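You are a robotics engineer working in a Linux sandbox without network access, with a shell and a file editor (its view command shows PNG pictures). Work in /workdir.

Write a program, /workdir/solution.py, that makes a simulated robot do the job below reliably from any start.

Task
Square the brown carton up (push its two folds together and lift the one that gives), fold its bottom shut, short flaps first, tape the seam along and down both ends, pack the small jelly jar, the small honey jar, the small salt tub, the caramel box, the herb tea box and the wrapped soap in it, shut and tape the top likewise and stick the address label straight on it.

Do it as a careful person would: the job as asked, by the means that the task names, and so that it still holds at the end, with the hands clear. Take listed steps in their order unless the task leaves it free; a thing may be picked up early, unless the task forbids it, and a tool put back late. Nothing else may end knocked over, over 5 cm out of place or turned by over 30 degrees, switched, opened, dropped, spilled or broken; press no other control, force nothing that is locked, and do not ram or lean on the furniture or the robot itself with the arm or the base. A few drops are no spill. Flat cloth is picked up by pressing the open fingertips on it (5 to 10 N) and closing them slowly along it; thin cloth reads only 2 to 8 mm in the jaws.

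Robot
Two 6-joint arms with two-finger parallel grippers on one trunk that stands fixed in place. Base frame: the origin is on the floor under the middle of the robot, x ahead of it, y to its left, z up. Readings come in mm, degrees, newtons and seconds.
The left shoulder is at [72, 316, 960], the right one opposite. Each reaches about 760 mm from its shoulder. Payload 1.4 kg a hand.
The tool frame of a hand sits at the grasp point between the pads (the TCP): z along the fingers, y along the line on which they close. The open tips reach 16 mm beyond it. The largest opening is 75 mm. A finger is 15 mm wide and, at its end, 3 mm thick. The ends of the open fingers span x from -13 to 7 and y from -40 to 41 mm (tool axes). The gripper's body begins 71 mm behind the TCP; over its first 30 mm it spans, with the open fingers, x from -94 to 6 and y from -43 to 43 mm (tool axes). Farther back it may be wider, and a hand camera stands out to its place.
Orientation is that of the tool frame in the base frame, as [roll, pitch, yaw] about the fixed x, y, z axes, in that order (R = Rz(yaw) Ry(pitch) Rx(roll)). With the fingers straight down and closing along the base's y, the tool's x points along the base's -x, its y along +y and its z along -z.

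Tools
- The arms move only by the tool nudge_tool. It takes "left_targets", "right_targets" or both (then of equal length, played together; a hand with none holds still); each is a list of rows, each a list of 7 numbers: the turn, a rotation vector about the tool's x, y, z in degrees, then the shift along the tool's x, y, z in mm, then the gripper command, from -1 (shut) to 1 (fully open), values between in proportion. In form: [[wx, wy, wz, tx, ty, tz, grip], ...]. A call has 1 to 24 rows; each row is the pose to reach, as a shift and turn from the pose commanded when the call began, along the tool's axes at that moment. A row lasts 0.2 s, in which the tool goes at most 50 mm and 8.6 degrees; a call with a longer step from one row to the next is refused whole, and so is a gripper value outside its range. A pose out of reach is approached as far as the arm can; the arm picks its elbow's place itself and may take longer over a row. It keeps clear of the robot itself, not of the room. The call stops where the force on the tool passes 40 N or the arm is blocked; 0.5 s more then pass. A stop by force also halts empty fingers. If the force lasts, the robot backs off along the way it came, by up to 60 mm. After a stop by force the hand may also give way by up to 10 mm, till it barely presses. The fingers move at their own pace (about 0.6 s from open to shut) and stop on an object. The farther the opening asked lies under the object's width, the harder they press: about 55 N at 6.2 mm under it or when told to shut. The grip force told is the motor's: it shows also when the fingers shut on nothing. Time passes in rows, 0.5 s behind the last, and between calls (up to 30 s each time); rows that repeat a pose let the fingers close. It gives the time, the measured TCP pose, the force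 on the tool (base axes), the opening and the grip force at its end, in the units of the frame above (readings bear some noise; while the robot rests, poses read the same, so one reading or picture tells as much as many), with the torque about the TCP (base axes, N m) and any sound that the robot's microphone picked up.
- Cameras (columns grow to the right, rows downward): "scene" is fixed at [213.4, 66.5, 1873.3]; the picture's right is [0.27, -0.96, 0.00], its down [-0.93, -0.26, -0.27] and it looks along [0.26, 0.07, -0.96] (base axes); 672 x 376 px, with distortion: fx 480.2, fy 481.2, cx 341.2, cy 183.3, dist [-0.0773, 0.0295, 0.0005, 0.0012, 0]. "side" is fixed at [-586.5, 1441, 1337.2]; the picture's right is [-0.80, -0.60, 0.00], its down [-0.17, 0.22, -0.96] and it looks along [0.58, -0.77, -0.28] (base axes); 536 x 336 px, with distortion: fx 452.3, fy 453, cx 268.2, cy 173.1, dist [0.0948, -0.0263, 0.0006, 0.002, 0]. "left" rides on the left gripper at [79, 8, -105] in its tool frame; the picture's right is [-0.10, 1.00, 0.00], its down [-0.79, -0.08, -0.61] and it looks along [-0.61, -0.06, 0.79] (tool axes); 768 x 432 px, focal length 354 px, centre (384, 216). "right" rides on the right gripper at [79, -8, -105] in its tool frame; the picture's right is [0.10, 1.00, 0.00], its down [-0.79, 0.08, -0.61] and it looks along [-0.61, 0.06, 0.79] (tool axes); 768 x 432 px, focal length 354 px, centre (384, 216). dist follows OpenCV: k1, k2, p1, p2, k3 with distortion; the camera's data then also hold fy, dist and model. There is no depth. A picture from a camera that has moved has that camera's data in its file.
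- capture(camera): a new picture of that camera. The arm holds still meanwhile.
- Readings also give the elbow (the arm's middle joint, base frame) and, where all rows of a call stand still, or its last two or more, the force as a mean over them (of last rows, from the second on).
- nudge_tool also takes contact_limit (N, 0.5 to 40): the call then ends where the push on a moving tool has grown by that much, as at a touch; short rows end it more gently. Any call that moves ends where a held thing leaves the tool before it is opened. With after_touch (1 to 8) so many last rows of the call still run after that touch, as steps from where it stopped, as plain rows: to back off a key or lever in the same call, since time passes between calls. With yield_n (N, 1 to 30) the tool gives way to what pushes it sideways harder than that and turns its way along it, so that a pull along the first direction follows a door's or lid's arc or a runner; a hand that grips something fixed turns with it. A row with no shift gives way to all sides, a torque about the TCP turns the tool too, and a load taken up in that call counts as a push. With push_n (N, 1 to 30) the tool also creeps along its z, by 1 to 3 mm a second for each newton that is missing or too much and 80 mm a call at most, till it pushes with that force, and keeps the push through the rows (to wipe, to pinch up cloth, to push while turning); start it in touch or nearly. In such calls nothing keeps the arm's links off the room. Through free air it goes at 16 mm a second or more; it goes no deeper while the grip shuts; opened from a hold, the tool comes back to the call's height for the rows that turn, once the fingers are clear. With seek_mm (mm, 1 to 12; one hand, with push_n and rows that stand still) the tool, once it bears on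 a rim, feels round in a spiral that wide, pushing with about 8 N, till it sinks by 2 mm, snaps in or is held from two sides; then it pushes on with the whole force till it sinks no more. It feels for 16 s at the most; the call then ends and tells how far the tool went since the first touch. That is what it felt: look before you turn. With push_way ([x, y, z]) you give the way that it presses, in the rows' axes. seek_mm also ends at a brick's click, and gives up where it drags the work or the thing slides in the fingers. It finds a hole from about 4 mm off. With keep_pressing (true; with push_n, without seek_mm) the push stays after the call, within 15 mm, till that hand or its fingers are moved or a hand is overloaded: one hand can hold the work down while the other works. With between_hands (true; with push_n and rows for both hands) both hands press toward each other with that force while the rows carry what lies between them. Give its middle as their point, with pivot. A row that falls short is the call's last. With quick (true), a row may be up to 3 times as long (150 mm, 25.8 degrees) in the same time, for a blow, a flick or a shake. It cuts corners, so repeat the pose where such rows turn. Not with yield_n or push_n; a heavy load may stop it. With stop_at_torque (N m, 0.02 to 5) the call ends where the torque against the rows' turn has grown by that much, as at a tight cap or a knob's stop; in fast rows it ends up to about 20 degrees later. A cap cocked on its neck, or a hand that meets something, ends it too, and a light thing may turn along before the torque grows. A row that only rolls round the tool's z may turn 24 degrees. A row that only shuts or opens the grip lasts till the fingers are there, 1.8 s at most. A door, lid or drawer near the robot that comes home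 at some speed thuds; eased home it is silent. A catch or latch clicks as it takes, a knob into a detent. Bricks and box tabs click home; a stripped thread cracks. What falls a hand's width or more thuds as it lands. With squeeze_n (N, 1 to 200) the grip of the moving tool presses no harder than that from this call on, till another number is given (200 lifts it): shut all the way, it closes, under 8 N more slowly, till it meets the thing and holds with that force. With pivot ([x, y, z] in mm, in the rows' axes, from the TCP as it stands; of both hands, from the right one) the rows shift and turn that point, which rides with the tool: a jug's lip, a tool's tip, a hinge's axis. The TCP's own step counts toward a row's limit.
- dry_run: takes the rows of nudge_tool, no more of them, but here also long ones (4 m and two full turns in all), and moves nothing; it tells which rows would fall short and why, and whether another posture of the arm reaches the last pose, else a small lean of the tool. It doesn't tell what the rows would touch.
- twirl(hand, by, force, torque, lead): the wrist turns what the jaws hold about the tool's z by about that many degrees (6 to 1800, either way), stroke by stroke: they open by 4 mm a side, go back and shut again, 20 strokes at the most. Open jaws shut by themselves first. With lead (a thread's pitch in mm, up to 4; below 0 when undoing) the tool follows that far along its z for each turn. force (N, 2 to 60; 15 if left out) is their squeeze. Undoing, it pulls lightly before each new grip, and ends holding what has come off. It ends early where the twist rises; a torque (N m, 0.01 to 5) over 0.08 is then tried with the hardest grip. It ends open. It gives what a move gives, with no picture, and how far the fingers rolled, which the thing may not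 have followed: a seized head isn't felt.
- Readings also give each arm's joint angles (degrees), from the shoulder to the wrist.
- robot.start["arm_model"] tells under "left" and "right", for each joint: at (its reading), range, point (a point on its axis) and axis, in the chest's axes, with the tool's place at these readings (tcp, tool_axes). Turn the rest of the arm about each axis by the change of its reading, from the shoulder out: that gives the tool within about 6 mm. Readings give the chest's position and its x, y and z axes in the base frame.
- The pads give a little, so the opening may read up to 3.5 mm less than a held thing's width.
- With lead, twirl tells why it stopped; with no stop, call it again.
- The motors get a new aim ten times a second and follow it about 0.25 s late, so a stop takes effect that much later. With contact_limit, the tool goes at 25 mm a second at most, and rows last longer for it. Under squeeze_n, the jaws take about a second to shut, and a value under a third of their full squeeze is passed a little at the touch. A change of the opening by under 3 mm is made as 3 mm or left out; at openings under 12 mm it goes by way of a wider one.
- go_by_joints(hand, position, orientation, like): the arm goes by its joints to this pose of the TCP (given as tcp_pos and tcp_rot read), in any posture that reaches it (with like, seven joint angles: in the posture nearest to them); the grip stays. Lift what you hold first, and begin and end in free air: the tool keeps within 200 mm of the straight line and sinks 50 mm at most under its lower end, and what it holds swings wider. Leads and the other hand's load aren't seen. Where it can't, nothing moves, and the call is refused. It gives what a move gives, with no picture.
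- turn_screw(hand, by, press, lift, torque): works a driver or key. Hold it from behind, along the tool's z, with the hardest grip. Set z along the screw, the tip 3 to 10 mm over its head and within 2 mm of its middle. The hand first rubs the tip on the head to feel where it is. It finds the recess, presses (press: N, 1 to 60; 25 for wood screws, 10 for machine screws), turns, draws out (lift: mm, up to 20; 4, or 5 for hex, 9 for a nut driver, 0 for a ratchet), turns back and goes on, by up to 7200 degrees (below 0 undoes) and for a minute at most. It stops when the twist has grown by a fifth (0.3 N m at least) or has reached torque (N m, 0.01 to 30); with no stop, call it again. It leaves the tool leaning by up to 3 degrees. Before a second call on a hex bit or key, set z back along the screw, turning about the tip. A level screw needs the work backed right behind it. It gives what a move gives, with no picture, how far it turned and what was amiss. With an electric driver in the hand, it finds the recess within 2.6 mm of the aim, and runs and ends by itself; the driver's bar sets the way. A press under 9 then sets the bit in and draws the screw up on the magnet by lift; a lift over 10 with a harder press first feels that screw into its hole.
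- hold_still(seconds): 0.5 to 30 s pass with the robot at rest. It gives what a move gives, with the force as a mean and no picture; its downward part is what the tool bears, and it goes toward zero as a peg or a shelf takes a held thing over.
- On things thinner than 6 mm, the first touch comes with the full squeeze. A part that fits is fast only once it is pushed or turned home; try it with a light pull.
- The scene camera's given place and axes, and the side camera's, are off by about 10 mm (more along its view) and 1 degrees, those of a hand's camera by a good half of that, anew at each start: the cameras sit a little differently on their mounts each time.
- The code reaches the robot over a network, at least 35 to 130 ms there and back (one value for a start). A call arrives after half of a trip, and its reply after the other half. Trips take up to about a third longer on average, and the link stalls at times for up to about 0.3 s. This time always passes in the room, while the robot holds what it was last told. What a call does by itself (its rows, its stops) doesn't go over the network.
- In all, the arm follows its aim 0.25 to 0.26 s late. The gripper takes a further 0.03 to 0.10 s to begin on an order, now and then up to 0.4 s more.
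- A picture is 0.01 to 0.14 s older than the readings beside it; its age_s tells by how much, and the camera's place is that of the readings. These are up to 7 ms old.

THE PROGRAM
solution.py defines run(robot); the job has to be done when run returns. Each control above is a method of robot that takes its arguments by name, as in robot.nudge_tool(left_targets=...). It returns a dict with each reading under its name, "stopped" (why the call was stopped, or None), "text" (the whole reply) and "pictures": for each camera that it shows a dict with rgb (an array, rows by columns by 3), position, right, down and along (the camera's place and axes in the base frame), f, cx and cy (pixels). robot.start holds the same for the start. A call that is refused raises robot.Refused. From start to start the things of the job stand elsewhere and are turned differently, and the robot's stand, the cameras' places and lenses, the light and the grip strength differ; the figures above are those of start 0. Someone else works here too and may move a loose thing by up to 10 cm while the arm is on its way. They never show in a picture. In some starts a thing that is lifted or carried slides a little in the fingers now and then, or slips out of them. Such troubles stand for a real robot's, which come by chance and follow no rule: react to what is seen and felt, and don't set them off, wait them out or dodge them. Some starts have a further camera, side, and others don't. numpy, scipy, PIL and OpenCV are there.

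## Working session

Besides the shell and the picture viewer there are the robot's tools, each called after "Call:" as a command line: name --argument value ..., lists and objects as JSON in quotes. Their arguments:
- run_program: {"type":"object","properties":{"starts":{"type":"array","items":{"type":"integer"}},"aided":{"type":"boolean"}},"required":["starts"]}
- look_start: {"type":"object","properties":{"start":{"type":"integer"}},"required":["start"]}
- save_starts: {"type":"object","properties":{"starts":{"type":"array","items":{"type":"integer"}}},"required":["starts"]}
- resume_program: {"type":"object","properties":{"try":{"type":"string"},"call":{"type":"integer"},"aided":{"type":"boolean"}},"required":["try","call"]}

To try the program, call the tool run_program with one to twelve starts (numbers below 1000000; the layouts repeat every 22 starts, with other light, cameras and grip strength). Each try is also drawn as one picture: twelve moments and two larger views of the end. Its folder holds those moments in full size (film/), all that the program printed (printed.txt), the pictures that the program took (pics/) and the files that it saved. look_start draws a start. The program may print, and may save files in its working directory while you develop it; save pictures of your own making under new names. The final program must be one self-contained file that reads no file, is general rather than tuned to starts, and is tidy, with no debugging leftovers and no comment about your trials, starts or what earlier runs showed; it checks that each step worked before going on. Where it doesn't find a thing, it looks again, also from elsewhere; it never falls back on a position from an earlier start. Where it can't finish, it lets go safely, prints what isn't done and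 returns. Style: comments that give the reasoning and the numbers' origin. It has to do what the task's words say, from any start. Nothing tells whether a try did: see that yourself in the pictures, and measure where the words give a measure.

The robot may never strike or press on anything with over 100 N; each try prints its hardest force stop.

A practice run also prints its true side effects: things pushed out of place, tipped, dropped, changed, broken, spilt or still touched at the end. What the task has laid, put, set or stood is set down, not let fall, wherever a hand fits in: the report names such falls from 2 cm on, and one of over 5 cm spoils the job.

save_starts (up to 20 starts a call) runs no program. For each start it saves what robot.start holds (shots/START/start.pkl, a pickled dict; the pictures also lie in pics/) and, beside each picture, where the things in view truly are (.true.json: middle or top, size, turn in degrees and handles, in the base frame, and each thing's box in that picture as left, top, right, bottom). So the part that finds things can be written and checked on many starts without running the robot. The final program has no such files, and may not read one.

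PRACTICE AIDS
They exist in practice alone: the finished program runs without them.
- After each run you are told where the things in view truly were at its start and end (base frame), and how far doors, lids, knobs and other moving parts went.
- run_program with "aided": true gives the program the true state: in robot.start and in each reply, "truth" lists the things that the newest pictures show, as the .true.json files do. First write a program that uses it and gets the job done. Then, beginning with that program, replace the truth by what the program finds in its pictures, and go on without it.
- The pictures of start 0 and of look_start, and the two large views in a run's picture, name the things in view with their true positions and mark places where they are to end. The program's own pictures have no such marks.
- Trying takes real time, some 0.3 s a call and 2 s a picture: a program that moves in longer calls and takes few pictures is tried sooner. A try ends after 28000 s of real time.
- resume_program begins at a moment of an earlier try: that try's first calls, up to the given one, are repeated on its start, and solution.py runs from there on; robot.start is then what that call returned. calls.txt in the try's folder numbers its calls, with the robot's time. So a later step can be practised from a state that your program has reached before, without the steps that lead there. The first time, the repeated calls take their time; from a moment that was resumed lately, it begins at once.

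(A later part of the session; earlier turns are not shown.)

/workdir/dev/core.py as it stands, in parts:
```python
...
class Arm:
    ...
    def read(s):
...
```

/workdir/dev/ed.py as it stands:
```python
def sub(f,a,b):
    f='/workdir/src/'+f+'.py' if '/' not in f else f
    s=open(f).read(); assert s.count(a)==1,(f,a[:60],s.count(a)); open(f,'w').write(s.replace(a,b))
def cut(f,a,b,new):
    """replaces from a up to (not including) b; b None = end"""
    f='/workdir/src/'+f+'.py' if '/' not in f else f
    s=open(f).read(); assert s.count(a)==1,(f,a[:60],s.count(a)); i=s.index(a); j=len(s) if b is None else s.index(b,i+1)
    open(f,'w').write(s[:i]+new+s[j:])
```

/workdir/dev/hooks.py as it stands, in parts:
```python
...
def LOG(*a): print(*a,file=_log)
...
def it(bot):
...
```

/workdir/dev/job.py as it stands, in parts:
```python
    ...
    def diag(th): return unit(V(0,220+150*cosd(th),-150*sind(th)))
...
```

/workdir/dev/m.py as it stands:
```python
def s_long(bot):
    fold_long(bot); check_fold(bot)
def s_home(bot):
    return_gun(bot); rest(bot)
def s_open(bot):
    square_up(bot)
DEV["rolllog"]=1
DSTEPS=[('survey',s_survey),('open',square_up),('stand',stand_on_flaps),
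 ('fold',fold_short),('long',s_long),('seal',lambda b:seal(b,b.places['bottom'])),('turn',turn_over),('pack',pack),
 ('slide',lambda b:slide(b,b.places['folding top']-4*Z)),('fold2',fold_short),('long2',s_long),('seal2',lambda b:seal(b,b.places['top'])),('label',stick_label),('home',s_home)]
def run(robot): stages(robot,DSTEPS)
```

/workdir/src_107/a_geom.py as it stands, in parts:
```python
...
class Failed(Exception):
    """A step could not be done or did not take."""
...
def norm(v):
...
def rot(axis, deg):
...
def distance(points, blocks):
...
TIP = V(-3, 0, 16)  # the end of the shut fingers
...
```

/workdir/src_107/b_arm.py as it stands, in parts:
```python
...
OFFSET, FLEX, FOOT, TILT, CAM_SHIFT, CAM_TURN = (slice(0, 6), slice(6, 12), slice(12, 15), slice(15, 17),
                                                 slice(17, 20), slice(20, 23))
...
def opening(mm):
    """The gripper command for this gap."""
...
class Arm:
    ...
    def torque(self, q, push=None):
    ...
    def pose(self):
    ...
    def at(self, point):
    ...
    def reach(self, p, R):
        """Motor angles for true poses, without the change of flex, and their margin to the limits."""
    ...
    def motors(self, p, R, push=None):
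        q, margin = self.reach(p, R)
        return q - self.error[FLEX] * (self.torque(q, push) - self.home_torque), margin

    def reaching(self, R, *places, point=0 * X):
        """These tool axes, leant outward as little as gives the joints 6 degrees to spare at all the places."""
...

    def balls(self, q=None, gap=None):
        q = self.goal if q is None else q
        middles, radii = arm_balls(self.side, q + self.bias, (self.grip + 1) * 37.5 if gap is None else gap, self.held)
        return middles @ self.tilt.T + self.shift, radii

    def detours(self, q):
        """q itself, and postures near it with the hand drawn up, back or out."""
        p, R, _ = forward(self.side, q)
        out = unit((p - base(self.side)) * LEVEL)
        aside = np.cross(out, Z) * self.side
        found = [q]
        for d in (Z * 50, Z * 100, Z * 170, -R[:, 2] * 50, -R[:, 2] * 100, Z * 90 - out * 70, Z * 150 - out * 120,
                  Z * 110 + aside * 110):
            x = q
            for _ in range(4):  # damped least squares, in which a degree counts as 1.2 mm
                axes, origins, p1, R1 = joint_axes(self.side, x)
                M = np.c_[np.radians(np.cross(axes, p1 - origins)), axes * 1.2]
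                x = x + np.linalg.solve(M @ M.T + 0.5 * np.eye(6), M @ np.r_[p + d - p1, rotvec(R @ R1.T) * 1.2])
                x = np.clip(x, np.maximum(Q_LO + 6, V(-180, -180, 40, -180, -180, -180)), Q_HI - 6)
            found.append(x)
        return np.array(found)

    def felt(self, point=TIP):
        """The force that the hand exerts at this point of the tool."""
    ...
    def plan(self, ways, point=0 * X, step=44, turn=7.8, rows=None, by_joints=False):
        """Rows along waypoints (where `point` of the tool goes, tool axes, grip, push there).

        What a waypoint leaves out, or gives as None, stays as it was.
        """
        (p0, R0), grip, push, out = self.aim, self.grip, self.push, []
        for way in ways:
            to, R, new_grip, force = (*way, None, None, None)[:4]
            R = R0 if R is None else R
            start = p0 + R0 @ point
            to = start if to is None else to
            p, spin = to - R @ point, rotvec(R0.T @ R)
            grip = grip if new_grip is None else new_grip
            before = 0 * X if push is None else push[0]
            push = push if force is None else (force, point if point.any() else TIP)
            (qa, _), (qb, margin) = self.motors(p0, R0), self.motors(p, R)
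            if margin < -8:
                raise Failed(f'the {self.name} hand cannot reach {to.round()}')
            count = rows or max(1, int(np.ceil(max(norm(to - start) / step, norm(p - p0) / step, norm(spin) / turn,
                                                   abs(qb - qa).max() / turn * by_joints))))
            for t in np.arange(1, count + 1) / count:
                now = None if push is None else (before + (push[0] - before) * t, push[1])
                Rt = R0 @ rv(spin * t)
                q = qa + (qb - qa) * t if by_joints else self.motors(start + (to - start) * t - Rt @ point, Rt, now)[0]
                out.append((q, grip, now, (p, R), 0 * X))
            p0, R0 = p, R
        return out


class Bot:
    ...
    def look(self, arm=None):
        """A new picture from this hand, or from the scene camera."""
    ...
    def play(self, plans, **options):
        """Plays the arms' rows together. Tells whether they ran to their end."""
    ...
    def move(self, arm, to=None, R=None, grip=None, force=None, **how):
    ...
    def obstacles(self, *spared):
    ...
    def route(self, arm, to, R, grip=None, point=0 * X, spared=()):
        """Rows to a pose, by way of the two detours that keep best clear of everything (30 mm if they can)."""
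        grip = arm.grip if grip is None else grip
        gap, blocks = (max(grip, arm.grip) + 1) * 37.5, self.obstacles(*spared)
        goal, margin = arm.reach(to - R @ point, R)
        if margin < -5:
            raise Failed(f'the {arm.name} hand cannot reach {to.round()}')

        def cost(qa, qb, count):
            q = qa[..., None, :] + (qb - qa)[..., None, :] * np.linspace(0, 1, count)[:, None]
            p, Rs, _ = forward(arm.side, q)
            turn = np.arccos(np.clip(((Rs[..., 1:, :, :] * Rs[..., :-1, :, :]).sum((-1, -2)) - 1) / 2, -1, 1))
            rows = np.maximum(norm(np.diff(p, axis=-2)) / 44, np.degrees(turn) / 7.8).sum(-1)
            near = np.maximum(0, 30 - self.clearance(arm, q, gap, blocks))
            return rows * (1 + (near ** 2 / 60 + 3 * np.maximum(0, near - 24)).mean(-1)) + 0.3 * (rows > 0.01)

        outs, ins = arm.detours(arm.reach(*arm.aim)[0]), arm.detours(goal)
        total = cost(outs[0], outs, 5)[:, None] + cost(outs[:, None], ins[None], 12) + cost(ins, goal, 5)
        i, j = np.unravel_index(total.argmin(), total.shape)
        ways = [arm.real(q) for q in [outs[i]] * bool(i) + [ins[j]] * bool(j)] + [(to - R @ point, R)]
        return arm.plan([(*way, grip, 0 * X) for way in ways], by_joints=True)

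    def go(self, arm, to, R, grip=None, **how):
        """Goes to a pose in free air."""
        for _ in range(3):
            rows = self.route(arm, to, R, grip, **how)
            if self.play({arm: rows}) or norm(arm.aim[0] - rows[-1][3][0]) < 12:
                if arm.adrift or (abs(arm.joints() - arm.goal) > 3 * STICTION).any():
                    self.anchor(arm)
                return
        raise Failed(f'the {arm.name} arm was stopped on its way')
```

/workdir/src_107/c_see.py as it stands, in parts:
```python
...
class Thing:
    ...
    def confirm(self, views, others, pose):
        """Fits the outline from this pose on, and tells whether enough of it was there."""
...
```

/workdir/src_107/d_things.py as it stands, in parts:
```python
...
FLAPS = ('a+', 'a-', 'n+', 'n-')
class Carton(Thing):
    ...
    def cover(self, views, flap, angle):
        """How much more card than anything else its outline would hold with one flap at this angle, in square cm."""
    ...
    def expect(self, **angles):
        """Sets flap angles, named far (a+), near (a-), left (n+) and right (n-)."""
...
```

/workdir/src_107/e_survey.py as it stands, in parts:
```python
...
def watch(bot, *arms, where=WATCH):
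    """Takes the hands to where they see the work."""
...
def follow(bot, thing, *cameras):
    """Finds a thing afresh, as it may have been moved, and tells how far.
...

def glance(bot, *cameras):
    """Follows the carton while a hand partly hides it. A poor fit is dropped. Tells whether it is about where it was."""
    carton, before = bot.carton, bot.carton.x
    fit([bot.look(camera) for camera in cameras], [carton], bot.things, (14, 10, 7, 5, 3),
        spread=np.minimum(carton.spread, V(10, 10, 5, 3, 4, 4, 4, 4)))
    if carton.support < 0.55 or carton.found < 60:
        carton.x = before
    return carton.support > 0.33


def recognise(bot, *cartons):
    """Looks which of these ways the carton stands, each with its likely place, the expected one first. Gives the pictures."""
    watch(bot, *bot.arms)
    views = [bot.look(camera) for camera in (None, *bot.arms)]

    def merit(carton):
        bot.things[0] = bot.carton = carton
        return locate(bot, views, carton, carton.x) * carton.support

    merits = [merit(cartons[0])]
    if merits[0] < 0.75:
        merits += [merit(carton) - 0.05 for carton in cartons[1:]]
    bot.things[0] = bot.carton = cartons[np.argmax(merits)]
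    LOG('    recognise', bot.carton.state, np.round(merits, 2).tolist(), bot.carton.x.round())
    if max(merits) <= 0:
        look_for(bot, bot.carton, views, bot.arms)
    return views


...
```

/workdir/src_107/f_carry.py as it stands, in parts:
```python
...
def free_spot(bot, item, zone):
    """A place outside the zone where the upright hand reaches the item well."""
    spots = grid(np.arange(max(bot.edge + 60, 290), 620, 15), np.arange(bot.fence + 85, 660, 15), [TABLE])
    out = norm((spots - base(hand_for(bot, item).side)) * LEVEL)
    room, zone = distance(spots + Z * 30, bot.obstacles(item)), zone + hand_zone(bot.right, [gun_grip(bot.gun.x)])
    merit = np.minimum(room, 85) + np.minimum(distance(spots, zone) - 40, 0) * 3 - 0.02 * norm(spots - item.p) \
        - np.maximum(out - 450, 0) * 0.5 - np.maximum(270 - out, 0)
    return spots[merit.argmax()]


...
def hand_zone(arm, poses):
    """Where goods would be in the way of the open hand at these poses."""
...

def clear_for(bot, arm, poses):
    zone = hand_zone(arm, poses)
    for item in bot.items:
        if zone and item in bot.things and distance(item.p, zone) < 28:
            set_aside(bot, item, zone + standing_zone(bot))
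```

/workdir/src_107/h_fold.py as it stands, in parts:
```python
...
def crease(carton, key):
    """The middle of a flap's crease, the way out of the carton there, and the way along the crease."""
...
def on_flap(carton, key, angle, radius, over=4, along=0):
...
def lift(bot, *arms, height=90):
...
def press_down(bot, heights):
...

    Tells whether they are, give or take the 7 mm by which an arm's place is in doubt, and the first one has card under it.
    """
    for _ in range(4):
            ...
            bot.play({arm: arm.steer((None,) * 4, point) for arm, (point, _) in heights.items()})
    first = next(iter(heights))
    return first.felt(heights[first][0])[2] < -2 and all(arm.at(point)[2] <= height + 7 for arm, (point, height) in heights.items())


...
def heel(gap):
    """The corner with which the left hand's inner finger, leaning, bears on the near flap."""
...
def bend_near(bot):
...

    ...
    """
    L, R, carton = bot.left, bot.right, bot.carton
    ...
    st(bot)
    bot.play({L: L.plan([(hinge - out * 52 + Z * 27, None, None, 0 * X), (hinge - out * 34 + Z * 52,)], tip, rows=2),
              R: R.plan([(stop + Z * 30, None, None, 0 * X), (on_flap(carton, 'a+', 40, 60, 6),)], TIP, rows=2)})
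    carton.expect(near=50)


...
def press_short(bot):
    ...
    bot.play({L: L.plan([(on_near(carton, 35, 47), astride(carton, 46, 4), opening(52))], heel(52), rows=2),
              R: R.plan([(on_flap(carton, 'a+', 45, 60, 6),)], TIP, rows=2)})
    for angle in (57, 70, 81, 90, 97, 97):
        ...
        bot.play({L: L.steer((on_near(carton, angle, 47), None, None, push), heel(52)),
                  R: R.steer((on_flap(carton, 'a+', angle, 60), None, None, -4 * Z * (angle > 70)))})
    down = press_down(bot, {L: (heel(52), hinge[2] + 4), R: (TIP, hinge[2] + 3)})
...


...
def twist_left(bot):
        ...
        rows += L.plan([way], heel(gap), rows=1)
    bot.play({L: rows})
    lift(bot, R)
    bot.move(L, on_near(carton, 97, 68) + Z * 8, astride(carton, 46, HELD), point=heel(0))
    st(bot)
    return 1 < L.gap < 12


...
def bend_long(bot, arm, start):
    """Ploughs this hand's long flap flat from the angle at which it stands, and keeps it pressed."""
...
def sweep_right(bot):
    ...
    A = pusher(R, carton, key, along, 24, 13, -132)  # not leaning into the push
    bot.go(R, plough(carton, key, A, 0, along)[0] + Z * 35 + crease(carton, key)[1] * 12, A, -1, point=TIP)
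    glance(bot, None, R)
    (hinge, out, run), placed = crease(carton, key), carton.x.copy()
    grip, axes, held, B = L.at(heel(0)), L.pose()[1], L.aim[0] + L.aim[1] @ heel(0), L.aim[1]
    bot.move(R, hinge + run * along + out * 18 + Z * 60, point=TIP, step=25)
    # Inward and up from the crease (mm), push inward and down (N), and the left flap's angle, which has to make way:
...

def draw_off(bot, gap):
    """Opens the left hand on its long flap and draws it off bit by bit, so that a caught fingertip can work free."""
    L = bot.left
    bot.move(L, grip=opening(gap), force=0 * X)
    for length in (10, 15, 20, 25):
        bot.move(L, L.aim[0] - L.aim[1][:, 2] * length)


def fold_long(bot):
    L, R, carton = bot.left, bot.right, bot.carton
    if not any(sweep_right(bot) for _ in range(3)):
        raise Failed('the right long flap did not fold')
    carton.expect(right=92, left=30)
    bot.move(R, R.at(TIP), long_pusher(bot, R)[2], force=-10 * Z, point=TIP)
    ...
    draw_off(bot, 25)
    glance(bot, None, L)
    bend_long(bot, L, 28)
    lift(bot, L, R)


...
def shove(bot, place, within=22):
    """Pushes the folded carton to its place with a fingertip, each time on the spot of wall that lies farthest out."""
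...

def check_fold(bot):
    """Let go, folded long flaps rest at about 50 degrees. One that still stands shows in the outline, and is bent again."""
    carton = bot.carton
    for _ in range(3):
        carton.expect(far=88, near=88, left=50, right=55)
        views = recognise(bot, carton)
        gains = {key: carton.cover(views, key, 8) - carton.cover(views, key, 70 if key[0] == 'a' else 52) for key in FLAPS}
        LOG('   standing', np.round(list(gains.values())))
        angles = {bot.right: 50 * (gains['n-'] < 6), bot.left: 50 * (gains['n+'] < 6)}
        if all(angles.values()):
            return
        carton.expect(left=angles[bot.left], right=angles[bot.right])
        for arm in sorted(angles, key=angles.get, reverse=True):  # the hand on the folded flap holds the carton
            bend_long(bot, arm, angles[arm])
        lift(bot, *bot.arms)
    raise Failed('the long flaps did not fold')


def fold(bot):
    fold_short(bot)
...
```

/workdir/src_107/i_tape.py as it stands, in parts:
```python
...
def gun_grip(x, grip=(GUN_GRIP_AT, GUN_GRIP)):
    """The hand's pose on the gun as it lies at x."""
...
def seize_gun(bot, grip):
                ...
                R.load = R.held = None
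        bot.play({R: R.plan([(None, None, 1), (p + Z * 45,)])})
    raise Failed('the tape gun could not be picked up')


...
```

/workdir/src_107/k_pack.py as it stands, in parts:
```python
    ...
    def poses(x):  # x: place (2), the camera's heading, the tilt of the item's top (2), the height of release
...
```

```bash
cd /workdir; cat > /tmp/e.py <<'E'
exec(open('/workdir/dev/ed.py').read())
cut('e_survey','def glance(','def recognise(','''def glance(bot, *cameras):
    """Follows the carton while a hand partly hides it, and tells whether it could.

    With so little outline a fit may settle beside the truth, so it is begun from several poses.
    """
    carton, before, views, fits = bot.carton, bot.carton.x, [bot.look(camera) for camera in cameras], []
    for shift in np.r_[[0 * X], np.diag((14, 14, 9)), -np.diag((14, 14, 9))]:
        carton.x = before
        fits.append((carton.confirm(views, bot.things, before[:3] + rot(Z, before[2]) @ shift), carton.support, carton.x))
    good, carton.support, x = max(fits, key=lambda found: found[:2])
    carton.x = x if good else before
    return good


''')
sub('b_arm','''    def balls(self, q=None''','''    def within_reach(self, to, R, point):
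        """These tool axes, or leaning ones if the place is out of their reach."""
        if self.reach(to - R @ point, R)[1] < -6:
            R = self.reaching(R, to, point=point)
        if self.reach(to - R @ point, R)[1] < -8:
            raise Failed(f'the {self.name} hand cannot reach {to.round()}')
        return R

    def balls(self, q=None''')
sub('b_arm','''            R = R0 if R is None else R
            start = p0 + R0 @ point
            to = start if to is None else to
''','''            start = p0 + R0 @ point
            to = start if to is None else to
            R = self.within_reach(to, R0 if R is None else R, point)
''')
sub('b_arm','''            (qa, _), (qb, margin) = self.motors(p0, R0), self.motors(p, R)
            if margin < -8:
                raise Failed(f'the {self.name} hand cannot reach {to.round()}')
''','''            qa, qb = self.motors(p0, R0), self.motors(p, R)
''')
sub('b_arm','''        q, margin = self.reach(p, R)
        return q - self.error[FLEX] * (self.torque(q, push) - self.home_torque), margin
''','''        q = self.reach(p, R)[0]
        return q - self.error[FLEX] * (self.torque(q, push) - self.home_torque)
''')
sub('b_arm','Rt, now)[0]','Rt, now)')
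sub('b_arm','''        goal, margin = arm.reach(to - R @ point, R)
        if margin < -5:
            raise Failed(f'the {arm.name} hand cannot reach {to.round()}')
''','''        R = arm.within_reach(to, R, point)
        goal = arm.reach(to - R @ point, R)[0]
''')
sub('h_fold','''    Tells whether they are, give or take the 7 mm by which an arm's place is in doubt, and the first one has card under it.
''','''    Tells whether they are, give or take the 7 mm by which an arm's place is in doubt, and have card under them.
''')
sub('h_fold','''    first = next(iter(heights))
    return first.felt(heights[first][0])[2] < -2 and all(arm.at(point)[2] <= height + 7 for arm, (point, height) in heights.items())
''','''    return all(arm.at(point)[2] <= height + 7 and arm.felt(point)[2] < -least
               for (arm, (point, height)), least in zip(heights.items(), (2, 0)))
''')
sub('h_fold',"on_flap(carton, 'a+', 40, 60, 6)","on_flap(carton, 'a+', 40, 55, 6)")
sub('h_fold',"on_flap(carton, 'a+', 45, 60, 6)","on_flap(carton, 'a+', 45, 54, 6)")
sub('h_fold',"on_flap(carton, 'a+', angle, 60), None, None, -4 * Z","on_flap(carton, 'a+', angle, 54), None, None, -4.5 * Z")
sub('h_fold','''    bot.play({L: rows})
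    lift(bot, R)
''','''    bot.play({L: rows})
    if L.behind > 25:
        return False
    bot.move(L, force=-4 * Z, point=heel(0))  # against the twisted flap, which would tip the empty carton
    lift(bot, R)
''')
sub('h_fold',"out * 18 + Z * 60, point=TIP, step=25)","out * 21 + Z * 60, point=TIP, step=25)")
sub('h_fold',"crease(carton, key)[1] * 12, A, -1, point=TIP)\n    glance","crease(carton, key)[1] * 15, A, -1, point=TIP)\n    glance")
cut('h_fold','def draw_off(','def fold_long(','''def draw_off(bot, gap):
    """Opens the left hand on its long flap and draws it off bit by bit, so that a caught fingertip can work free.

    The inner finger stays where it is, or it would come down on the near flap and drag the carton along.
    """
    L = bot.left
    place, A = L.at(heel(L.gap)) + Z * 4, L.pose()[1]
    bot.play({L: sum((L.plan([(place, A, opening(g), 0 * X)], heel(g), rows=1) for g in np.linspace(max(L.gap, 13), gap, 3)), [])})
    for length in (10, 15, 20, 25):
        bot.move(L, L.aim[0] - A[:, 2] * length)


''')
sub('h_fold','''    glance(bot, None, L)
    bend_long(bot, L, 28)
''','''    if not glance(bot, None, L):
        watch(bot, L)
        follow(bot, carton, None, L)
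    bend_long(bot, L, 22)
''')
sub('h_fold',"carton.expect(right=92, left=30)","carton.expect(right=92, left=24)")
cut('h_fold','def check_fold(','def fold(bot)','''def check_fold(bot):
    """Let go, folded long flaps rest at 50 degrees or more. One that stands higher shows in the outline, and is bent again."""
    carton = bot.carton
    for _ in range(3):
        carton.expect(far=88, near=88, left=50, right=55)
        views = recognise(bot, carton)
        angles = {arm: 0 if carton.cover(views, key, 8) > carton.cover(views, key, 52) + 7 else carton.x[4 + FLAPS.index(key)]
                  for arm, key in zip(bot.arms, ('n+', 'n-'))}
        LOG('   standing', np.round(list(angles.values())))
        if min(angles.values()) > 42:
            return
        for arm in sorted(angles, key=angles.get, reverse=True):  # the hand on the folded flap holds the carton
            bend_long(bot, arm, angles[arm] if angles[arm] > 42 else max(0, angles[arm] - 12))
        lift(bot, *bot.arms)
    raise Failed('the long flaps did not fold')


''')
sub('h_fold','''    fold_long(bot)
    check_fold(bot)''','''    fold_long(bot)''')
sub('i_tape','''    for _ in range(3):
        shove(bot, place)
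''','''    for _ in range(3):
        if not bot.carton.taped:
            check_fold(bot)
        shove(bot, place)
''')
sub('i_tape','''    for _ in range(4):
        p, A = gun_grip(gun.x, grip)
''','''    for margin in (45, 60, 75, 0):
        p, A = gun_grip(gun.x, grip)
''')
sub('i_tape','''        bot.play({R: R.plan([(None, None, 1), (p + Z * 45,)])})
''','''        bot.play({R: R.plan([(None, None, 1), (p + Z * 45,)])})
        clear_for(bot, R, [(p, A)], margin)  # the hand may have stood on goods that are nearer than they seemed
''')
sub('f_carry','''def clear_for(bot, arm, poses):''','''def clear_for(bot, arm, poses, margin=28):''')
sub('f_carry','distance(item.p, zone) < 28:','distance(item.p, zone) < margin:')
cut('f_carry','''    room, zone = distance(spots + Z * 30''','    return spots[merit.argmax()]','''    room, at_gun = distance(spots + Z * 30, bot.obstacles(item)), distance(spots, hand_zone(bot.right, [gun_grip(bot.gun.x)]))
    merit = np.minimum(room, 70) - 5 * np.maximum(42 - room, 0) - 3 * np.maximum(40 - distance(spots, zone), 0) \\
        - 0.7 * np.maximum(40 - at_gun, 0) - 0.02 * norm(spots - item.p) - 0.5 * np.maximum(out - 450, 0) - np.maximum(270 - out, 0)
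''')
E
python3 /tmp/e.py; grep -n "motors(" src/*.py; sed -i 's/fold_long(bot); check_fold(bot)/fold_long(bot)/' dev/m.py; grep -n "def distance" -A8 src/a_geom.py; grep -n "self.taped\|taped" src/*.py | head -20; python3 build.py dev/m.py
```

```text
src/b_arm.py:103:    def motors(self, p, R, push=None):
src/b_arm.py:181:            qa, qb = self.motors(p0, R0), self.motors(p, R)
src/b_arm.py:187:                q = qa + (qb - qa) * t if by_joints else self.motors(start + (to - start) * t - Rt @ point, Rt, now)
91:def distance(points, blocks):
92-    return np.min([block_distance(points, box) for box in blocks], 0)
93-
94-
95-def corners(box):
96-    signs = np.array([(i, j, k) for i in (-1, 1) for j in (-1, 1) for k in (-1, 1)])
97-    return box[0] + (signs * box[1]) @ box[2].T
98-
99-
src/d_things.py:71:    def __init__(self, x, state, taped=False):
src/d_things.py:74:        self.taped = taped  # whether the flaps at work are
src/d_things.py:79:        return V(25, 25, 10, 0.1 if self.taped or self.state in ('on end', 'upright') else 10, *[0.1 if self.taped else 6] * 4)
src/g_open.py:152:    """Slides the full, taped carton to this place. The fingertips bear beyond the ends of the label."""
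src/i_tape.py:115:            if not (carton.state == 'upright' and carton.taped):
src/i_tape.py:338:        if not bot.carton.taped:
src/i_tape.py:351:        recognise(bot, Carton(np.r_[x[:3], [90] * 5], state, taped=True), Carton(np.r_[x[:4], 88, 88, 51, 51], state))
src/i_tape.py:353:            bot.carton.x[3:], bot.carton.taped = 90, True
3056 lines
```

Call:
run_program --starts '[26,37,38,36,31,41,44,46,47,49,50,51]' --aided true

```text
start 26: the program ran to its end; ended at 970 s after 727 calls; force stops 0; side effects: none; picture: runs/108_start26/film.png
truly, at the start (base frame, mm): brown carton middle [474.0, 34.0, 722.0], turned -113.0 degrees; small jelly jar middle [358.0, 284.0, 751.0], turned -172.0 degrees; brown carton inside top [433.0, 52.0, 798.0], turned -113.0 degrees; small honey jar middle [567.0, 372.0, 751.0], turned -87.0 degrees; small salt tub middle [332.0, 403.0, 750.0], turned 77.0 degrees; caramel box middle [315.0, -237.0, 750.0], turned -46.0 degrees; herb tea box middle [315.0, -417.0, 752.0], turned 110.0 degrees; wrapped soap middle [310.0, -554.0, 737.0], turned -158.0 degrees; address label middle [563.0, 261.0, 795.0], turned -111.0 degrees; brown carton back bottom flap middle [333.0, -69.0, 731.0], turned to 0.0 degrees (shut 90.0, open 0.0); brown carton back wall middle [415.0, -104.0, 731.0], turned to 178.0 degrees (shut 90.0, open 0.0); brown carton front bottom flap middle [392.0, 69.0, 722.0], turned to 0.0 degrees (shut 90.0, open 0.0); brown carton left bottom flap middle [409.0, 100.0, 728.0], turned to 0.0 degrees (shut 90.0, open 0.0); brown carton back top flap middle [496.0, -139.0, 731.0], turned to 0.0 degrees (shut 90.0, open 0.0); brown carton left wall middle [487.0, 66.0, 728.0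], turned to 2.0 degrees (shut 90.0, open 0.0); brown carton front top flap middle [555.0, -1.0, 722.0], turned to 0.0 degrees (shut 90.0, open 0.0)
truly, at the end (base frame, mm): brown carton middle [441.0, -122.0, 772.0], turned 149.0 degrees; small jelly jar middle [557.0, -50.0, 758.0], turned 61.0 degrees; brown carton inside top [481.0, -56.0, 728.0], turned 149.0 degrees; small honey jar middle [447.0, 18.0, 758.0], turned 140.0 degrees; small salt tub middle [508.0, -16.0, 753.0], turned -14.0 degrees; caramel box middle [407.0, -52.0, 757.0], turned 60.0 degrees; herb tea box middle [518.0, -121.0, 759.0], turned 149.0 degrees; wrapped soap middle [465.0, -75.0, 740.0], turned 149.0 degrees; address label middle [499.0, -24.0, 825.0], turned -120.0 degrees; brown carton front top flap middle [461.0, -89.0, 823.0], turned to 90.3 degrees (shut 90.0, open 0.0); brown carton right top flap middle [416.0, -17.0, 819.0], turned to 90.0 degrees (shut 90.0, open 0.0); red tape gun middle [547.0, -405.0, 749.0], turned 46.0 degrees; brown carton right wall middle [383.0, 2.0, 772.0], turned to 88.6 degrees (shut 90.0, open 0.0); brown carton left top flap middle [542.0, -94.0, 819.0], turned to 90.0 degrees (shut 90.0, open 0.0); brown carton front bottom flap middle [461.0, -89.0, 722.0], turned to 90.0 degrees (shut 90.0, open 0.0); label feeder middle [588.0, 252.0, 757.0], turned -111.0 degrees
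truly, parts that move: brown carton back bottom flap turns from 90 (shut) to 0 (open) degrees: 0 at the start, -1.3 to 90.3 on the way, 90 at the end; brown carton back wall turns from 90 (shut) to 0 (open) degrees: 178 at the start, 45 to 178 on the way, 91.4 at the end; brown carton front bottom flap turns from 90 (shut) to 0 (open) degrees: 0 at the start, 0 to 90.3 on the way, 90 at the end; brown carton left bottom flap turns from 90 (shut) to 0 (open) degrees: 0 at the start, -3.5 to 121.4 on the way, 89.7 at the end; brown carton back top flap turns from 90 (shut) to 0 (open) degrees: 0 at the start, -1.8 to 90.3 on the way, 90.3 at the end; brown carton left wall turns from 90 (shut) to 0 (open) degrees: 2 at the start, 2 to 135 on the way, 88.6 at the end; brown carton front top flap turns from 90 (shut) to 0 (open) degrees: 0 at the start, -1.8 to 90.3 on the way, 90.3 at the end; brown carton right bottom flap turns from 90 (shut) to 0 (open) degrees: -0 at the start, -0 to 118.8 on the way, 89.7 at the end
DONE 970

start 37: the program ran to its end; ended at 332 s after 254 calls; force stops 0; side effects: parcel front bottom is still touched; parcel does not stay where it was left; picture: runs/108_start37/film.png
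truly, at the start (base frame, mm): brown carton middle [514.0, 193.0, 722.0], turned -101.0 degrees; small jelly jar middle [414.0, 375.0, 751.0], turned 143.0 degrees; brown carton inside top [470.0, 201.0, 798.0], turned -101.0 degrees; small honey jar middle [425.0, 481.0, 751.0], turned 60.0 degrees; small salt tub middle [606.0, 549.0, 750.0], turned -17.0 degrees; caramel box middle [449.0, -266.0, 750.0], turned 98.0 degrees; herb tea box middle [405.0, -102.0, 752.0], turned -83.0 degrees; wrapped soap middle [424.0, -353.0, 737.0], turned 176.0 degrees; address label middle [705.0, 432.0, 795.0], turned -123.0 degrees; brown carton left bottom flap middle [438.0, 244.0, 728.0], turned to 0.0 degrees (shut 90.0, open 0.0); brown carton front bottom flap middle [427.0, 210.0, 722.0], turned to 0.0 degrees (shut 90.0, open 0.0); brown carton left wall middle [521.0, 227.0, 728.0], turned to 2.0 degrees (shut 90.0, open 0.0); brown carton left top flap middle [604.0, 211.0, 728.0], turned to 0.0 degrees (shut 90.0, open 0.0); brown carton back bottom flap middle [398.0, 63.0, 731.0], turned to 0.0 degrees (shut 90.0, open 0.0); brown carton front top flap middle [601.0, 176.0, 722.0], turned to 0.0 degrees (shut 90.0, open 0.0); red tape gun middle [640.0, -270.0, 749.0], turned 45.0 degrees
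truly, at the end (base frame, mm): brown carton middle [450.0, -84.0, 827.0], turned -22.0 degrees; small jelly jar middle [414.0, 375.0, 751.0], turned 143.0 degrees; brown carton inside top [467.0, -43.0, 903.0], turned -22.0 degrees; small honey jar middle [425.0, 481.0, 751.0], turned 60.0 degrees; small salt tub middle [606.0, 549.0, 750.0], turned -17.0 degrees; caramel box middle [415.0, -272.0, 750.0], turned 99.0 degrees; herb tea box middle [417.0, -453.0, 752.0], turned -83.0 degrees; wrapped soap middle [424.0, -353.0, 737.0], turned 176.0 degrees; address label middle [705.0, 432.0, 795.0], turned -123.0 degrees; brown carton front bottom flap middle [453.0, -77.0, 890.0], turned to 90.0 degrees (shut 90.0, open 0.0); brown carton right bottom flap middle [532.0, -72.0, 905.0], turned to 89.7 degrees (shut 90.0, open 0.0); brown carton left bottom flap middle [396.0, -13.0, 906.0], turned to 89.7 degrees (shut 90.0, open 0.0); brown carton back bottom flap middle [477.0, -3.0, 977.0], turned to 8.2 degrees (shut 90.0, open 0.0); brown carton right wall middle [576.0, -64.0, 865.0], turned to 92.4 degrees (shut 90.0, open 0.0); brown carton back wall middle [495.0, 42.0, 902.0], turned to 87.6 degrees (shut 90.0, open 0.0); brown carton left wall middle [369.0, 21.0, 865.0], turned to 92.4 degrees (shut 90.0, open 0.0)
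truly, parts that move: brown carton left bottom flap turns from 90 (shut) to 0 (open) degrees: 0 at the start, -4 to 120.1 on the way, 89.7 at the end; brown carton front bottom flap turns from 90 (shut) to 0 (open) degrees: 0 at the start, -1.4 to 90.3 on the way, 90 at the end; brown carton left wall turns from 90 (shut) to 0 (open) degrees: 2 at the start, 2 to 135 on the way, 92.4 at the end; brown carton left top flap turns from 90 (shut) to 0 (open) degrees: 0 at the start, 0 to 0.5 on the way, 0.5 at the end; brown carton back bottom flap turns from 90 (shut) to 0 (open) degrees: 0 at the start, -1.1 to 49.6 on the way, 8.2 at the end; brown carton front top flap turns from 90 (shut) to 0 (open) degrees: 0 at the start, 0 to 5.8 on the way, 5.8 at the end; brown carton right bottom flap turns from 90 (shut) to 0 (open) degrees: -0 at the start, -0 to 119.2 on the way, 89.7 at the end; brown carton right wall turns from 90 (shut) to 0 (open) degrees: 2 at the start, 2 to 135 on the way, 92.4 at the end
FAILED long Failed('the carton is not to be seen')

start 38: the program ran to its end; ended at 340 s after 259 calls; force stops 0; side effects: parcel is still touched; parcel right is still touched; parcel front bottom is still touched; picture: runs/108_start38/film.png
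truly, at the start (base frame, mm): brown carton middle [555.0, 119.0, 722.0], turned -107.0 degrees; small jelly jar middle [539.0, 518.0, 751.0], turned -166.0 degrees; brown carton inside top [512.0, 132.0, 798.0], turned -107.0 degrees; small honey jar middle [384.0, 335.0, 751.0], turned -179.0 degrees; small salt tub middle [412.0, 531.0, 750.0], turned 56.0 degrees; caramel box middle [450.0, -200.0, 750.0], turned -94.0 degrees; herb tea box middle [382.0, -212.0, 752.0], turned 163.0 degrees; wrapped soap middle [409.0, -370.0, 737.0], turned -78.0 degrees; address label middle [605.0, 385.0, 795.0], turned -90.0 degrees; brown carton back bottom flap middle [426.0, 1.0, 731.0], turned to 0.0 degrees (shut 90.0, open 0.0); brown carton right bottom flap middle [420.0, -34.0, 724.0], turned to -0.0 degrees (shut 90.0, open 0.0); brown carton left bottom flap middle [484.0, 177.0, 728.0], turned to 0.0 degrees (shut 90.0, open 0.0); brown carton front bottom flap middle [470.0, 145.0, 722.0], turned to 0.0 degrees (shut 90.0, open 0.0); brown carton back wall middle [511.0, -25.0, 731.0], turned to 178.0 degrees (shut 90.0, open 0.0); brown carton left wall middle [565.0, 152.0, 728.0], turned to 2.0 degrees (shut 90.0, open 0.0); brown carton back top flap middle [596.0, -51.0, 731.0], turned to 0.0 degrees (shut 90.0, open 0.0)
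truly, at the end (base frame, mm): brown carton middle [267.0, -10.0, 817.0], turned -36.0 degrees; small jelly jar middle [539.0, 518.0, 751.0], turned -166.0 degrees; brown carton inside top [275.0, 56.0, 876.0], turned -36.0 degrees; small honey jar middle [384.0, 335.0, 751.0], turned -179.0 degrees; small salt tub middle [412.0, 531.0, 750.0], turned 56.0 degrees; caramel box middle [458.0, -473.0, 750.0], turned -94.0 degrees; herb tea box middle [489.0, -307.0, 752.0], turned 163.0 degrees; wrapped soap middle [409.0, -370.0, 737.0], turned -78.0 degrees; address label middle [605.0, 385.0, 795.0], turned -90.0 degrees; brown carton right wall middle [378.0, -1.0, 890.0], turned to 91.8 degrees (shut 90.0, open 0.0); brown carton right bottom flap middle [324.0, 18.0, 911.0], turned to 88.5 degrees (shut 90.0, open 0.0); brown carton right top flap middle [425.0, -1.0, 818.0], turned to -0.0 degrees (shut 90.0, open 0.0); brown carton front bottom flap middle [238.0, 15.0, 888.0], turned to 49.7 degrees (shut 90.0, open 0.0); brown carton back wall middle [330.0, 124.0, 858.0], turned to 88.2 degrees (shut 90.0, open 0.0); brown carton back bottom flap middle [280.0, 121.0, 931.0], turned to 5.4 degrees (shut 90.0, open 0.0); brown carton front top flap middle [316.0, -9.0, 742.0], turned to 1.2 degrees (shut 90.0, open 0.0)
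truly, parts that move: brown carton back bottom flap turns from 90 (shut) to 0 (open) degrees: 0 at the start, -0.4 to 48.3 on the way, 5.4 at the end; brown carton right bottom flap turns from 90 (shut) to 0 (open) degrees: -0 at the start, -0 to 120.1 on the way, 88.5 at the end; brown carton left bottom flap turns from 90 (shut) to 0 (open) degrees: 0 at the start, -3 to 107.8 on the way, 85.3 at the end; brown carton front bottom flap turns from 90 (shut) to 0 (open) degrees: 0 at the start, -1.3 to 90.3 on the way, 49.7 at the end; brown carton back wall turns from 90 (shut) to 0 (open) degrees: 178 at the start, 45 to 178 on the way, 88.2 at the end; brown carton left wall turns from 90 (shut) to 0 (open) degrees: 2 at the start, 2 to 135 on the way, 91.8 at the end; brown carton back top flap turns from 90 (shut) to 0 (open) degrees: 0 at the start, -0.9 to 0 on the way, -0.1 at the end; brown carton right wall turns from 90 (shut) to 0 (open) degrees: 2 at the start, 2 to 135 on the way, 91.8 at the end
FAILED seal Failed('the carton is not to be seen')

start 36: the program ran to its end; ended at 824 s after 562 calls; force stops 0; side effects: wrapped soap was let fall 2 cm into its place; picture: runs/108_start36/film.png
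truly, at the start (base frame, mm): brown carton middle [459.0, 228.0, 722.0], turned -63.0 degrees; small jelly jar middle [320.0, 163.0, 751.0], turned -97.0 degrees; brown carton inside top [419.0, 208.0, 798.0], turned -63.0 degrees; small honey jar middle [337.0, 466.0, 751.0], turned -79.0 degrees; small salt tub middle [395.0, 702.0, 750.0], turned -75.0 degrees; caramel box middle [318.0, 17.0, 750.0], turned -112.0 degrees; herb tea box middle [345.0, -109.0, 752.0], turned 135.0 degrees; wrapped soap middle [372.0, -259.0, 737.0], turned 83.0 degrees; address label middle [450.0, 529.0, 795.0], turned -74.0 degrees; brown carton back bottom flap middle [447.0, 54.0, 731.0], turned to 0.0 degrees (shut 90.0, open 0.0); brown carton right bottom flap middle [466.0, 25.0, 724.0], turned to -0.0 degrees (shut 90.0, open 0.0); brown carton front bottom flap middle [380.0, 188.0, 722.0], turned to 0.0 degrees (shut 90.0, open 0.0); brown carton left bottom flap middle [368.0, 221.0, 728.0], turned to 0.0 degrees (shut 90.0, open 0.0); brown carton back wall middle [526.0, 94.0, 731.0], turned to 178.0 degrees (shut 90.0, open 0.0); brown carton left wall middle [443.0, 259.0, 728.0], turned to 2.0 degrees (shut 90.0, open 0.0); brown carton left top flap middle [519.0, 297.0, 728.0], turned to 0.0 degrees (shut 90.0, open 0.0)
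truly, at the end (base frame, mm): brown carton middle [407.0, -62.0, 772.0], turned 148.0 degrees; small jelly jar middle [529.0, -3.0, 758.0], turned 137.0 degrees; brown carton inside top [448.0, 3.0, 728.0], turned 148.0 degrees; small honey jar middle [408.0, 73.0, 758.0], turned 162.0 degrees; small salt tub middle [468.0, 47.0, 754.0], turned 178.0 degrees; caramel box middle [363.0, -1.0, 757.0], turned 57.0 degrees; herb tea box middle [485.0, -63.0, 759.0], turned 148.0 degrees; wrapped soap middle [436.0, -12.0, 741.0], turned 147.0 degrees; address label middle [450.0, 529.0, 795.0], turned -74.0 degrees; brown carton right top flap middle [361.0, 57.0, 855.0], turned to 20.0 degrees (shut 90.0, open 0.0); brown carton front top flap middle [407.0, -62.0, 861.0], turned to 0.3 degrees (shut 90.0, open 0.0); brown carton right wall middle [350.0, 64.0, 772.0], turned to 87.4 degrees (shut 90.0, open 0.0); brown carton back top flap middle [483.0, 72.0, 861.0], turned to -1.5 degrees (shut 90.0, open 0.0); brown carton right bottom flap middle [383.0, 45.0, 725.0], turned to 89.8 degrees (shut 90.0, open 0.0); brown carton back wall middle [483.0, 71.0, 772.0], turned to 92.6 degrees (shut 90.0, open 0.0); brown carton left top flap middle [539.0, -54.0, 857.0], turned to 1.1 degrees (shut 90.0, open 0.0)
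truly, parts that move: brown carton back bottom flap turns from 90 (shut) to 0 (open) degrees: 0 at the start, -1.5 to 90.3 on the way, 90.1 at the end; brown carton right bottom flap turns from 90 (shut) to 0 (open) degrees: -0 at the start, -0 to 114.8 on the way, 89.8 at the end; brown carton front bottom flap turns from 90 (shut) to 0 (open) degrees: 0 at the start, -1.6 to 90.3 on the way, 90.1 at the end; brown carton left bottom flap turns from 90 (shut) to 0 (open) degrees: 0 at the start, -5.1 to 104.2 on the way, 89.8 at the end; brown carton back wall turns from 90 (shut) to 0 (open) degrees: 178 at the start, 45 to 178 on the way, 92.6 at the end; brown carton left wall turns from 90 (shut) to 0 (open) degrees: 2 at the start, 2 to 135 on the way, 87.4 at the end; brown carton left top flap turns from 90 (shut) to 0 (open) degrees: 0 at the start, 0 to 1.3 on the way, 1.1 at the end; brown carton front top flap turns from 90 (shut) to 0 (open) degrees: 0 at the start, -1.8 to 2 on the way, 0.3 at the end
FAILED slide Failed('the flap was missed')

start 31: the program ran to its end; ended at 1182 s after 859 calls; force stops 0; side effects: none; picture: runs/108_start31/film.png
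truly, at the start (base frame, mm): brown carton middle [477.0, 170.0, 722.0], turned -54.0 degrees; small jelly jar middle [419.0, 429.0, 751.0], turned -41.0 degrees; brown carton inside top [441.0, 144.0, 798.0], turned -54.0 degrees; small honey jar middle [410.0, 520.0, 751.0], turned 40.0 degrees; small salt tub middle [551.0, 598.0, 750.0], turned -99.0 degrees; caramel box middle [364.0, 2.0, 750.0], turned -71.0 degrees; herb tea box middle [366.0, -135.0, 752.0], turned -157.0 degrees; wrapped soap middle [386.0, -399.0, 737.0], turned -124.0 degrees; address label middle [563.0, 470.0, 795.0], turned -73.0 degrees; brown carton left wall middle [457.0, 199.0, 728.0], turned to 2.0 degrees (shut 90.0, open 0.0); brown carton left bottom flap middle [388.0, 149.0, 728.0], turned to 0.0 degrees (shut 90.0, open 0.0); brown carton front bottom flap middle [405.0, 119.0, 722.0], turned to 0.0 degrees (shut 90.0, open 0.0); brown carton back bottom flap middle [493.0, -3.0, 731.0], turned to 0.0 degrees (shut 90.0, open 0.0); brown carton left top flap middle [526.0, 249.0, 728.0], turned to 0.0 degrees (shut 90.0, open 0.0); brown carton front top flap middle [549.0, 222.0, 722.0], turned to 0.0 degrees (shut 90.0, open 0.0); brown carton back wall middle [565.0, 49.0, 731.0], turned to 178.0 degrees (shut 90.0, open 0.0)
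truly, at the end (base frame, mm): brown carton middle [428.0, -41.0, 846.0], turned -46.0 degrees; small jelly jar middle [419.0, 429.0, 751.0], turned -41.0 degrees; brown carton inside top [483.0, 12.0, 891.0], turned -46.0 degrees; small honey jar middle [410.0, 520.0, 751.0], turned 40.0 degrees; small salt tub middle [551.0, 598.0, 750.0], turned -99.0 degrees; caramel box middle [443.0, -351.0, 750.0], turned -106.0 degrees; herb tea box middle [488.0, -412.0, 752.0], turned -157.0 degrees; wrapped soap middle [386.0, -399.0, 737.0], turned -124.0 degrees; address label middle [563.0, 470.0, 795.0], turned -73.0 degrees; brown carton left wall middle [406.0, 94.0, 846.0], turned to 90.2 degrees (shut 90.0, open 0.0); brown carton left bottom flap middle [432.0, 66.0, 895.0], turned to 86.8 degrees (shut 90.0, open 0.0); brown carton front bottom flap middle [449.0, -20.0, 921.0], turned to 51.2 degrees (shut 90.0, open 0.0); brown carton left top flap middle [407.0, 93.0, 762.0], turned to 1.2 degrees (shut 90.0, open 0.0); brown carton back bottom flap middle [530.0, 58.0, 933.0], turned to 18.2 degrees (shut 90.0, open 0.0); brown carton back wall middle [538.0, 66.0, 846.0], turned to 89.8 degrees (shut 90.0, open 0.0); brown carton right bottom flap middle [534.0, -41.0, 895.0], turned to 87.3 degrees (shut 90.0, open 0.0)
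truly, parts that move: brown carton left wall turns from 90 (shut) to 0 (open) degrees: 2 at the start, 2 to 135 on the way, 90.2 at the end; brown carton left bottom flap turns from 90 (shut) to 0 (open) degrees: 0 at the start, -4.4 to 117.4 on the way, 86.8 at the end; brown carton front bottom flap turns from 90 (shut) to 0 (open) degrees: 0 at the start, 0 to 90.3 on the way, 51.2 at the end; brown carton back bottom flap turns from 90 (shut) to 0 (open) degrees: 0 at the start, -1.4 to 50.3 on the way, 18.2 at the end; brown carton left top flap turns from 90 (shut) to 0 (open) degrees: 0 at the start, 0 to 1.4 on the way, 1.2 at the end; brown carton front top flap turns from 90 (shut) to 0 (open) degrees: 0 at the start, 0 to 0.6 on the way, 0.4 at the end; brown carton back wall turns from 90 (shut) to 0 (open) degrees: 178 at the start, 45 to 178 on the way, 89.8 at the end; brown carton right bottom flap turns from 90 (shut) to 0 (open) degrees: -0 at the start, -0.1 to 115.2 on the way, 87.3 at the end
FAILED seal Failed('the tape does not cover the seam and its ends')

start 41: the program ran to its end; ended at 1033 s after 762 calls; force stops 1, the hardest at 40 N; side effects: none; picture: runs/108_start41/film.png
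truly, at the start (base frame, mm): brown carton middle [435.0, 75.0, 722.0], turned -90.0 degrees; small jelly jar middle [362.0, 387.0, 751.0], turned 56.0 degrees; brown carton inside top [390.0, 75.0, 798.0], turned -90.0 degrees; small honey jar middle [395.0, 480.0, 751.0], turned 140.0 degrees; small salt tub middle [480.0, 237.0, 750.0], turned -178.0 degrees; caramel box middle [290.0, -399.0, 750.0], turned 2.0 degrees; herb tea box middle [350.0, -337.0, 752.0], turned -87.0 degrees; wrapped soap middle [277.0, -161.0, 737.0], turned -93.0 degrees; address label middle [505.0, 335.0, 795.0], turned -90.0 degrees; brown carton back bottom flap middle [346.0, -75.0, 731.0], turned to 0.0 degrees (shut 90.0, open 0.0); brown carton back wall middle [435.0, -75.0, 731.0], turned to 178.0 degrees (shut 90.0, open 0.0); brown carton front bottom flap middle [346.0, 75.0, 722.0], turned to 0.0 degrees (shut 90.0, open 0.0); brown carton left bottom flap middle [350.0, 110.0, 728.0], turned to 0.0 degrees (shut 90.0, open 0.0); brown carton back top flap middle [524.0, -75.0, 731.0], turned to 0.0 degrees (shut 90.0, open 0.0); brown carton left wall middle [435.0, 110.0, 728.0], turned to 2.0 degrees (shut 90.0, open 0.0); brown carton front top flap middle [524.0, 75.0, 722.0], turned to 0.0 degrees (shut 90.0, open 0.0)
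truly, at the end (base frame, mm): brown carton middle [461.0, -115.0, 772.0], turned 147.0 degrees; small jelly jar middle [590.0, -55.0, 758.0], turned -69.0 degrees; brown carton inside top [502.0, -51.0, 728.0], turned 147.0 degrees; small honey jar middle [466.0, 23.0, 758.0], turned 50.0 degrees; small salt tub middle [526.0, -8.0, 753.0], turned 79.0 degrees; herb tea box middle [536.0, -116.0, 759.0], turned -34.0 degrees; wrapped soap middle [487.0, -74.0, 740.0], turned -32.0 degrees; address label middle [518.0, -18.0, 825.0], turned -121.0 degrees; label feeder middle [532.0, 335.0, 757.0], turned -90.0 degrees; brown carton front top flap middle [481.0, -83.0, 823.0], turned to 90.3 degrees (shut 90.0, open 0.0); red tape gun middle [532.0, -340.0, 749.0], turned 51.0 degrees; brown carton right top flap middle [439.0, -10.0, 819.0], turned to 90.0 degrees (shut 90.0, open 0.0); brown carton right wall middle [406.0, 10.0, 772.0], turned to 88.7 degrees (shut 90.0, open 0.0); brown carton left top flap middle [562.0, -90.0, 819.0], turned to 90.0 degrees (shut 90.0, open 0.0); brown carton front bottom flap middle [481.0, -83.0, 722.0], turned to 90.0 degrees (shut 90.0, open 0.0)
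truly, parts that move: brown carton back bottom flap turns from 90 (shut) to 0 (open) degrees: 0 at the start, -1.1 to 90.3 on the way, 90 at the end; brown carton back wall turns from 90 (shut) to 0 (open) degrees: 178 at the start, 45 to 178 on the way, 91.3 at the end; brown carton front bottom flap turns from 90 (shut) to 0 (open) degrees: 0 at the start, -0.7 to 90.3 on the way, 90 at the end; brown carton left bottom flap turns from 90 (shut) to 0 (open) degrees: 0 at the start, -3.6 to 132.1 on the way, 89.7 at the end; brown carton back top flap turns from 90 (shut) to 0 (open) degrees: 0 at the start, -0.9 to 90.3 on the way, 90.3 at the end; brown carton left wall turns from 90 (shut) to 0 (open) degrees: 2 at the start, 2 to 135 on the way, 88.7 at the end; brown carton front top flap turns from 90 (shut) to 0 (open) degrees: 0 at the start, -1.8 to 90.3 on the way, 90.3 at the end; brown carton right bottom flap turns from 90 (shut) to 0 (open) degrees: -0 at the start, -0 to 114.5 on the way, 89.7 at the end
DONE 1033

start 44: the program ran to its end; ended at 490 s after 364 calls; force stops 0; side effects: none; picture: runs/108_start44/film.png
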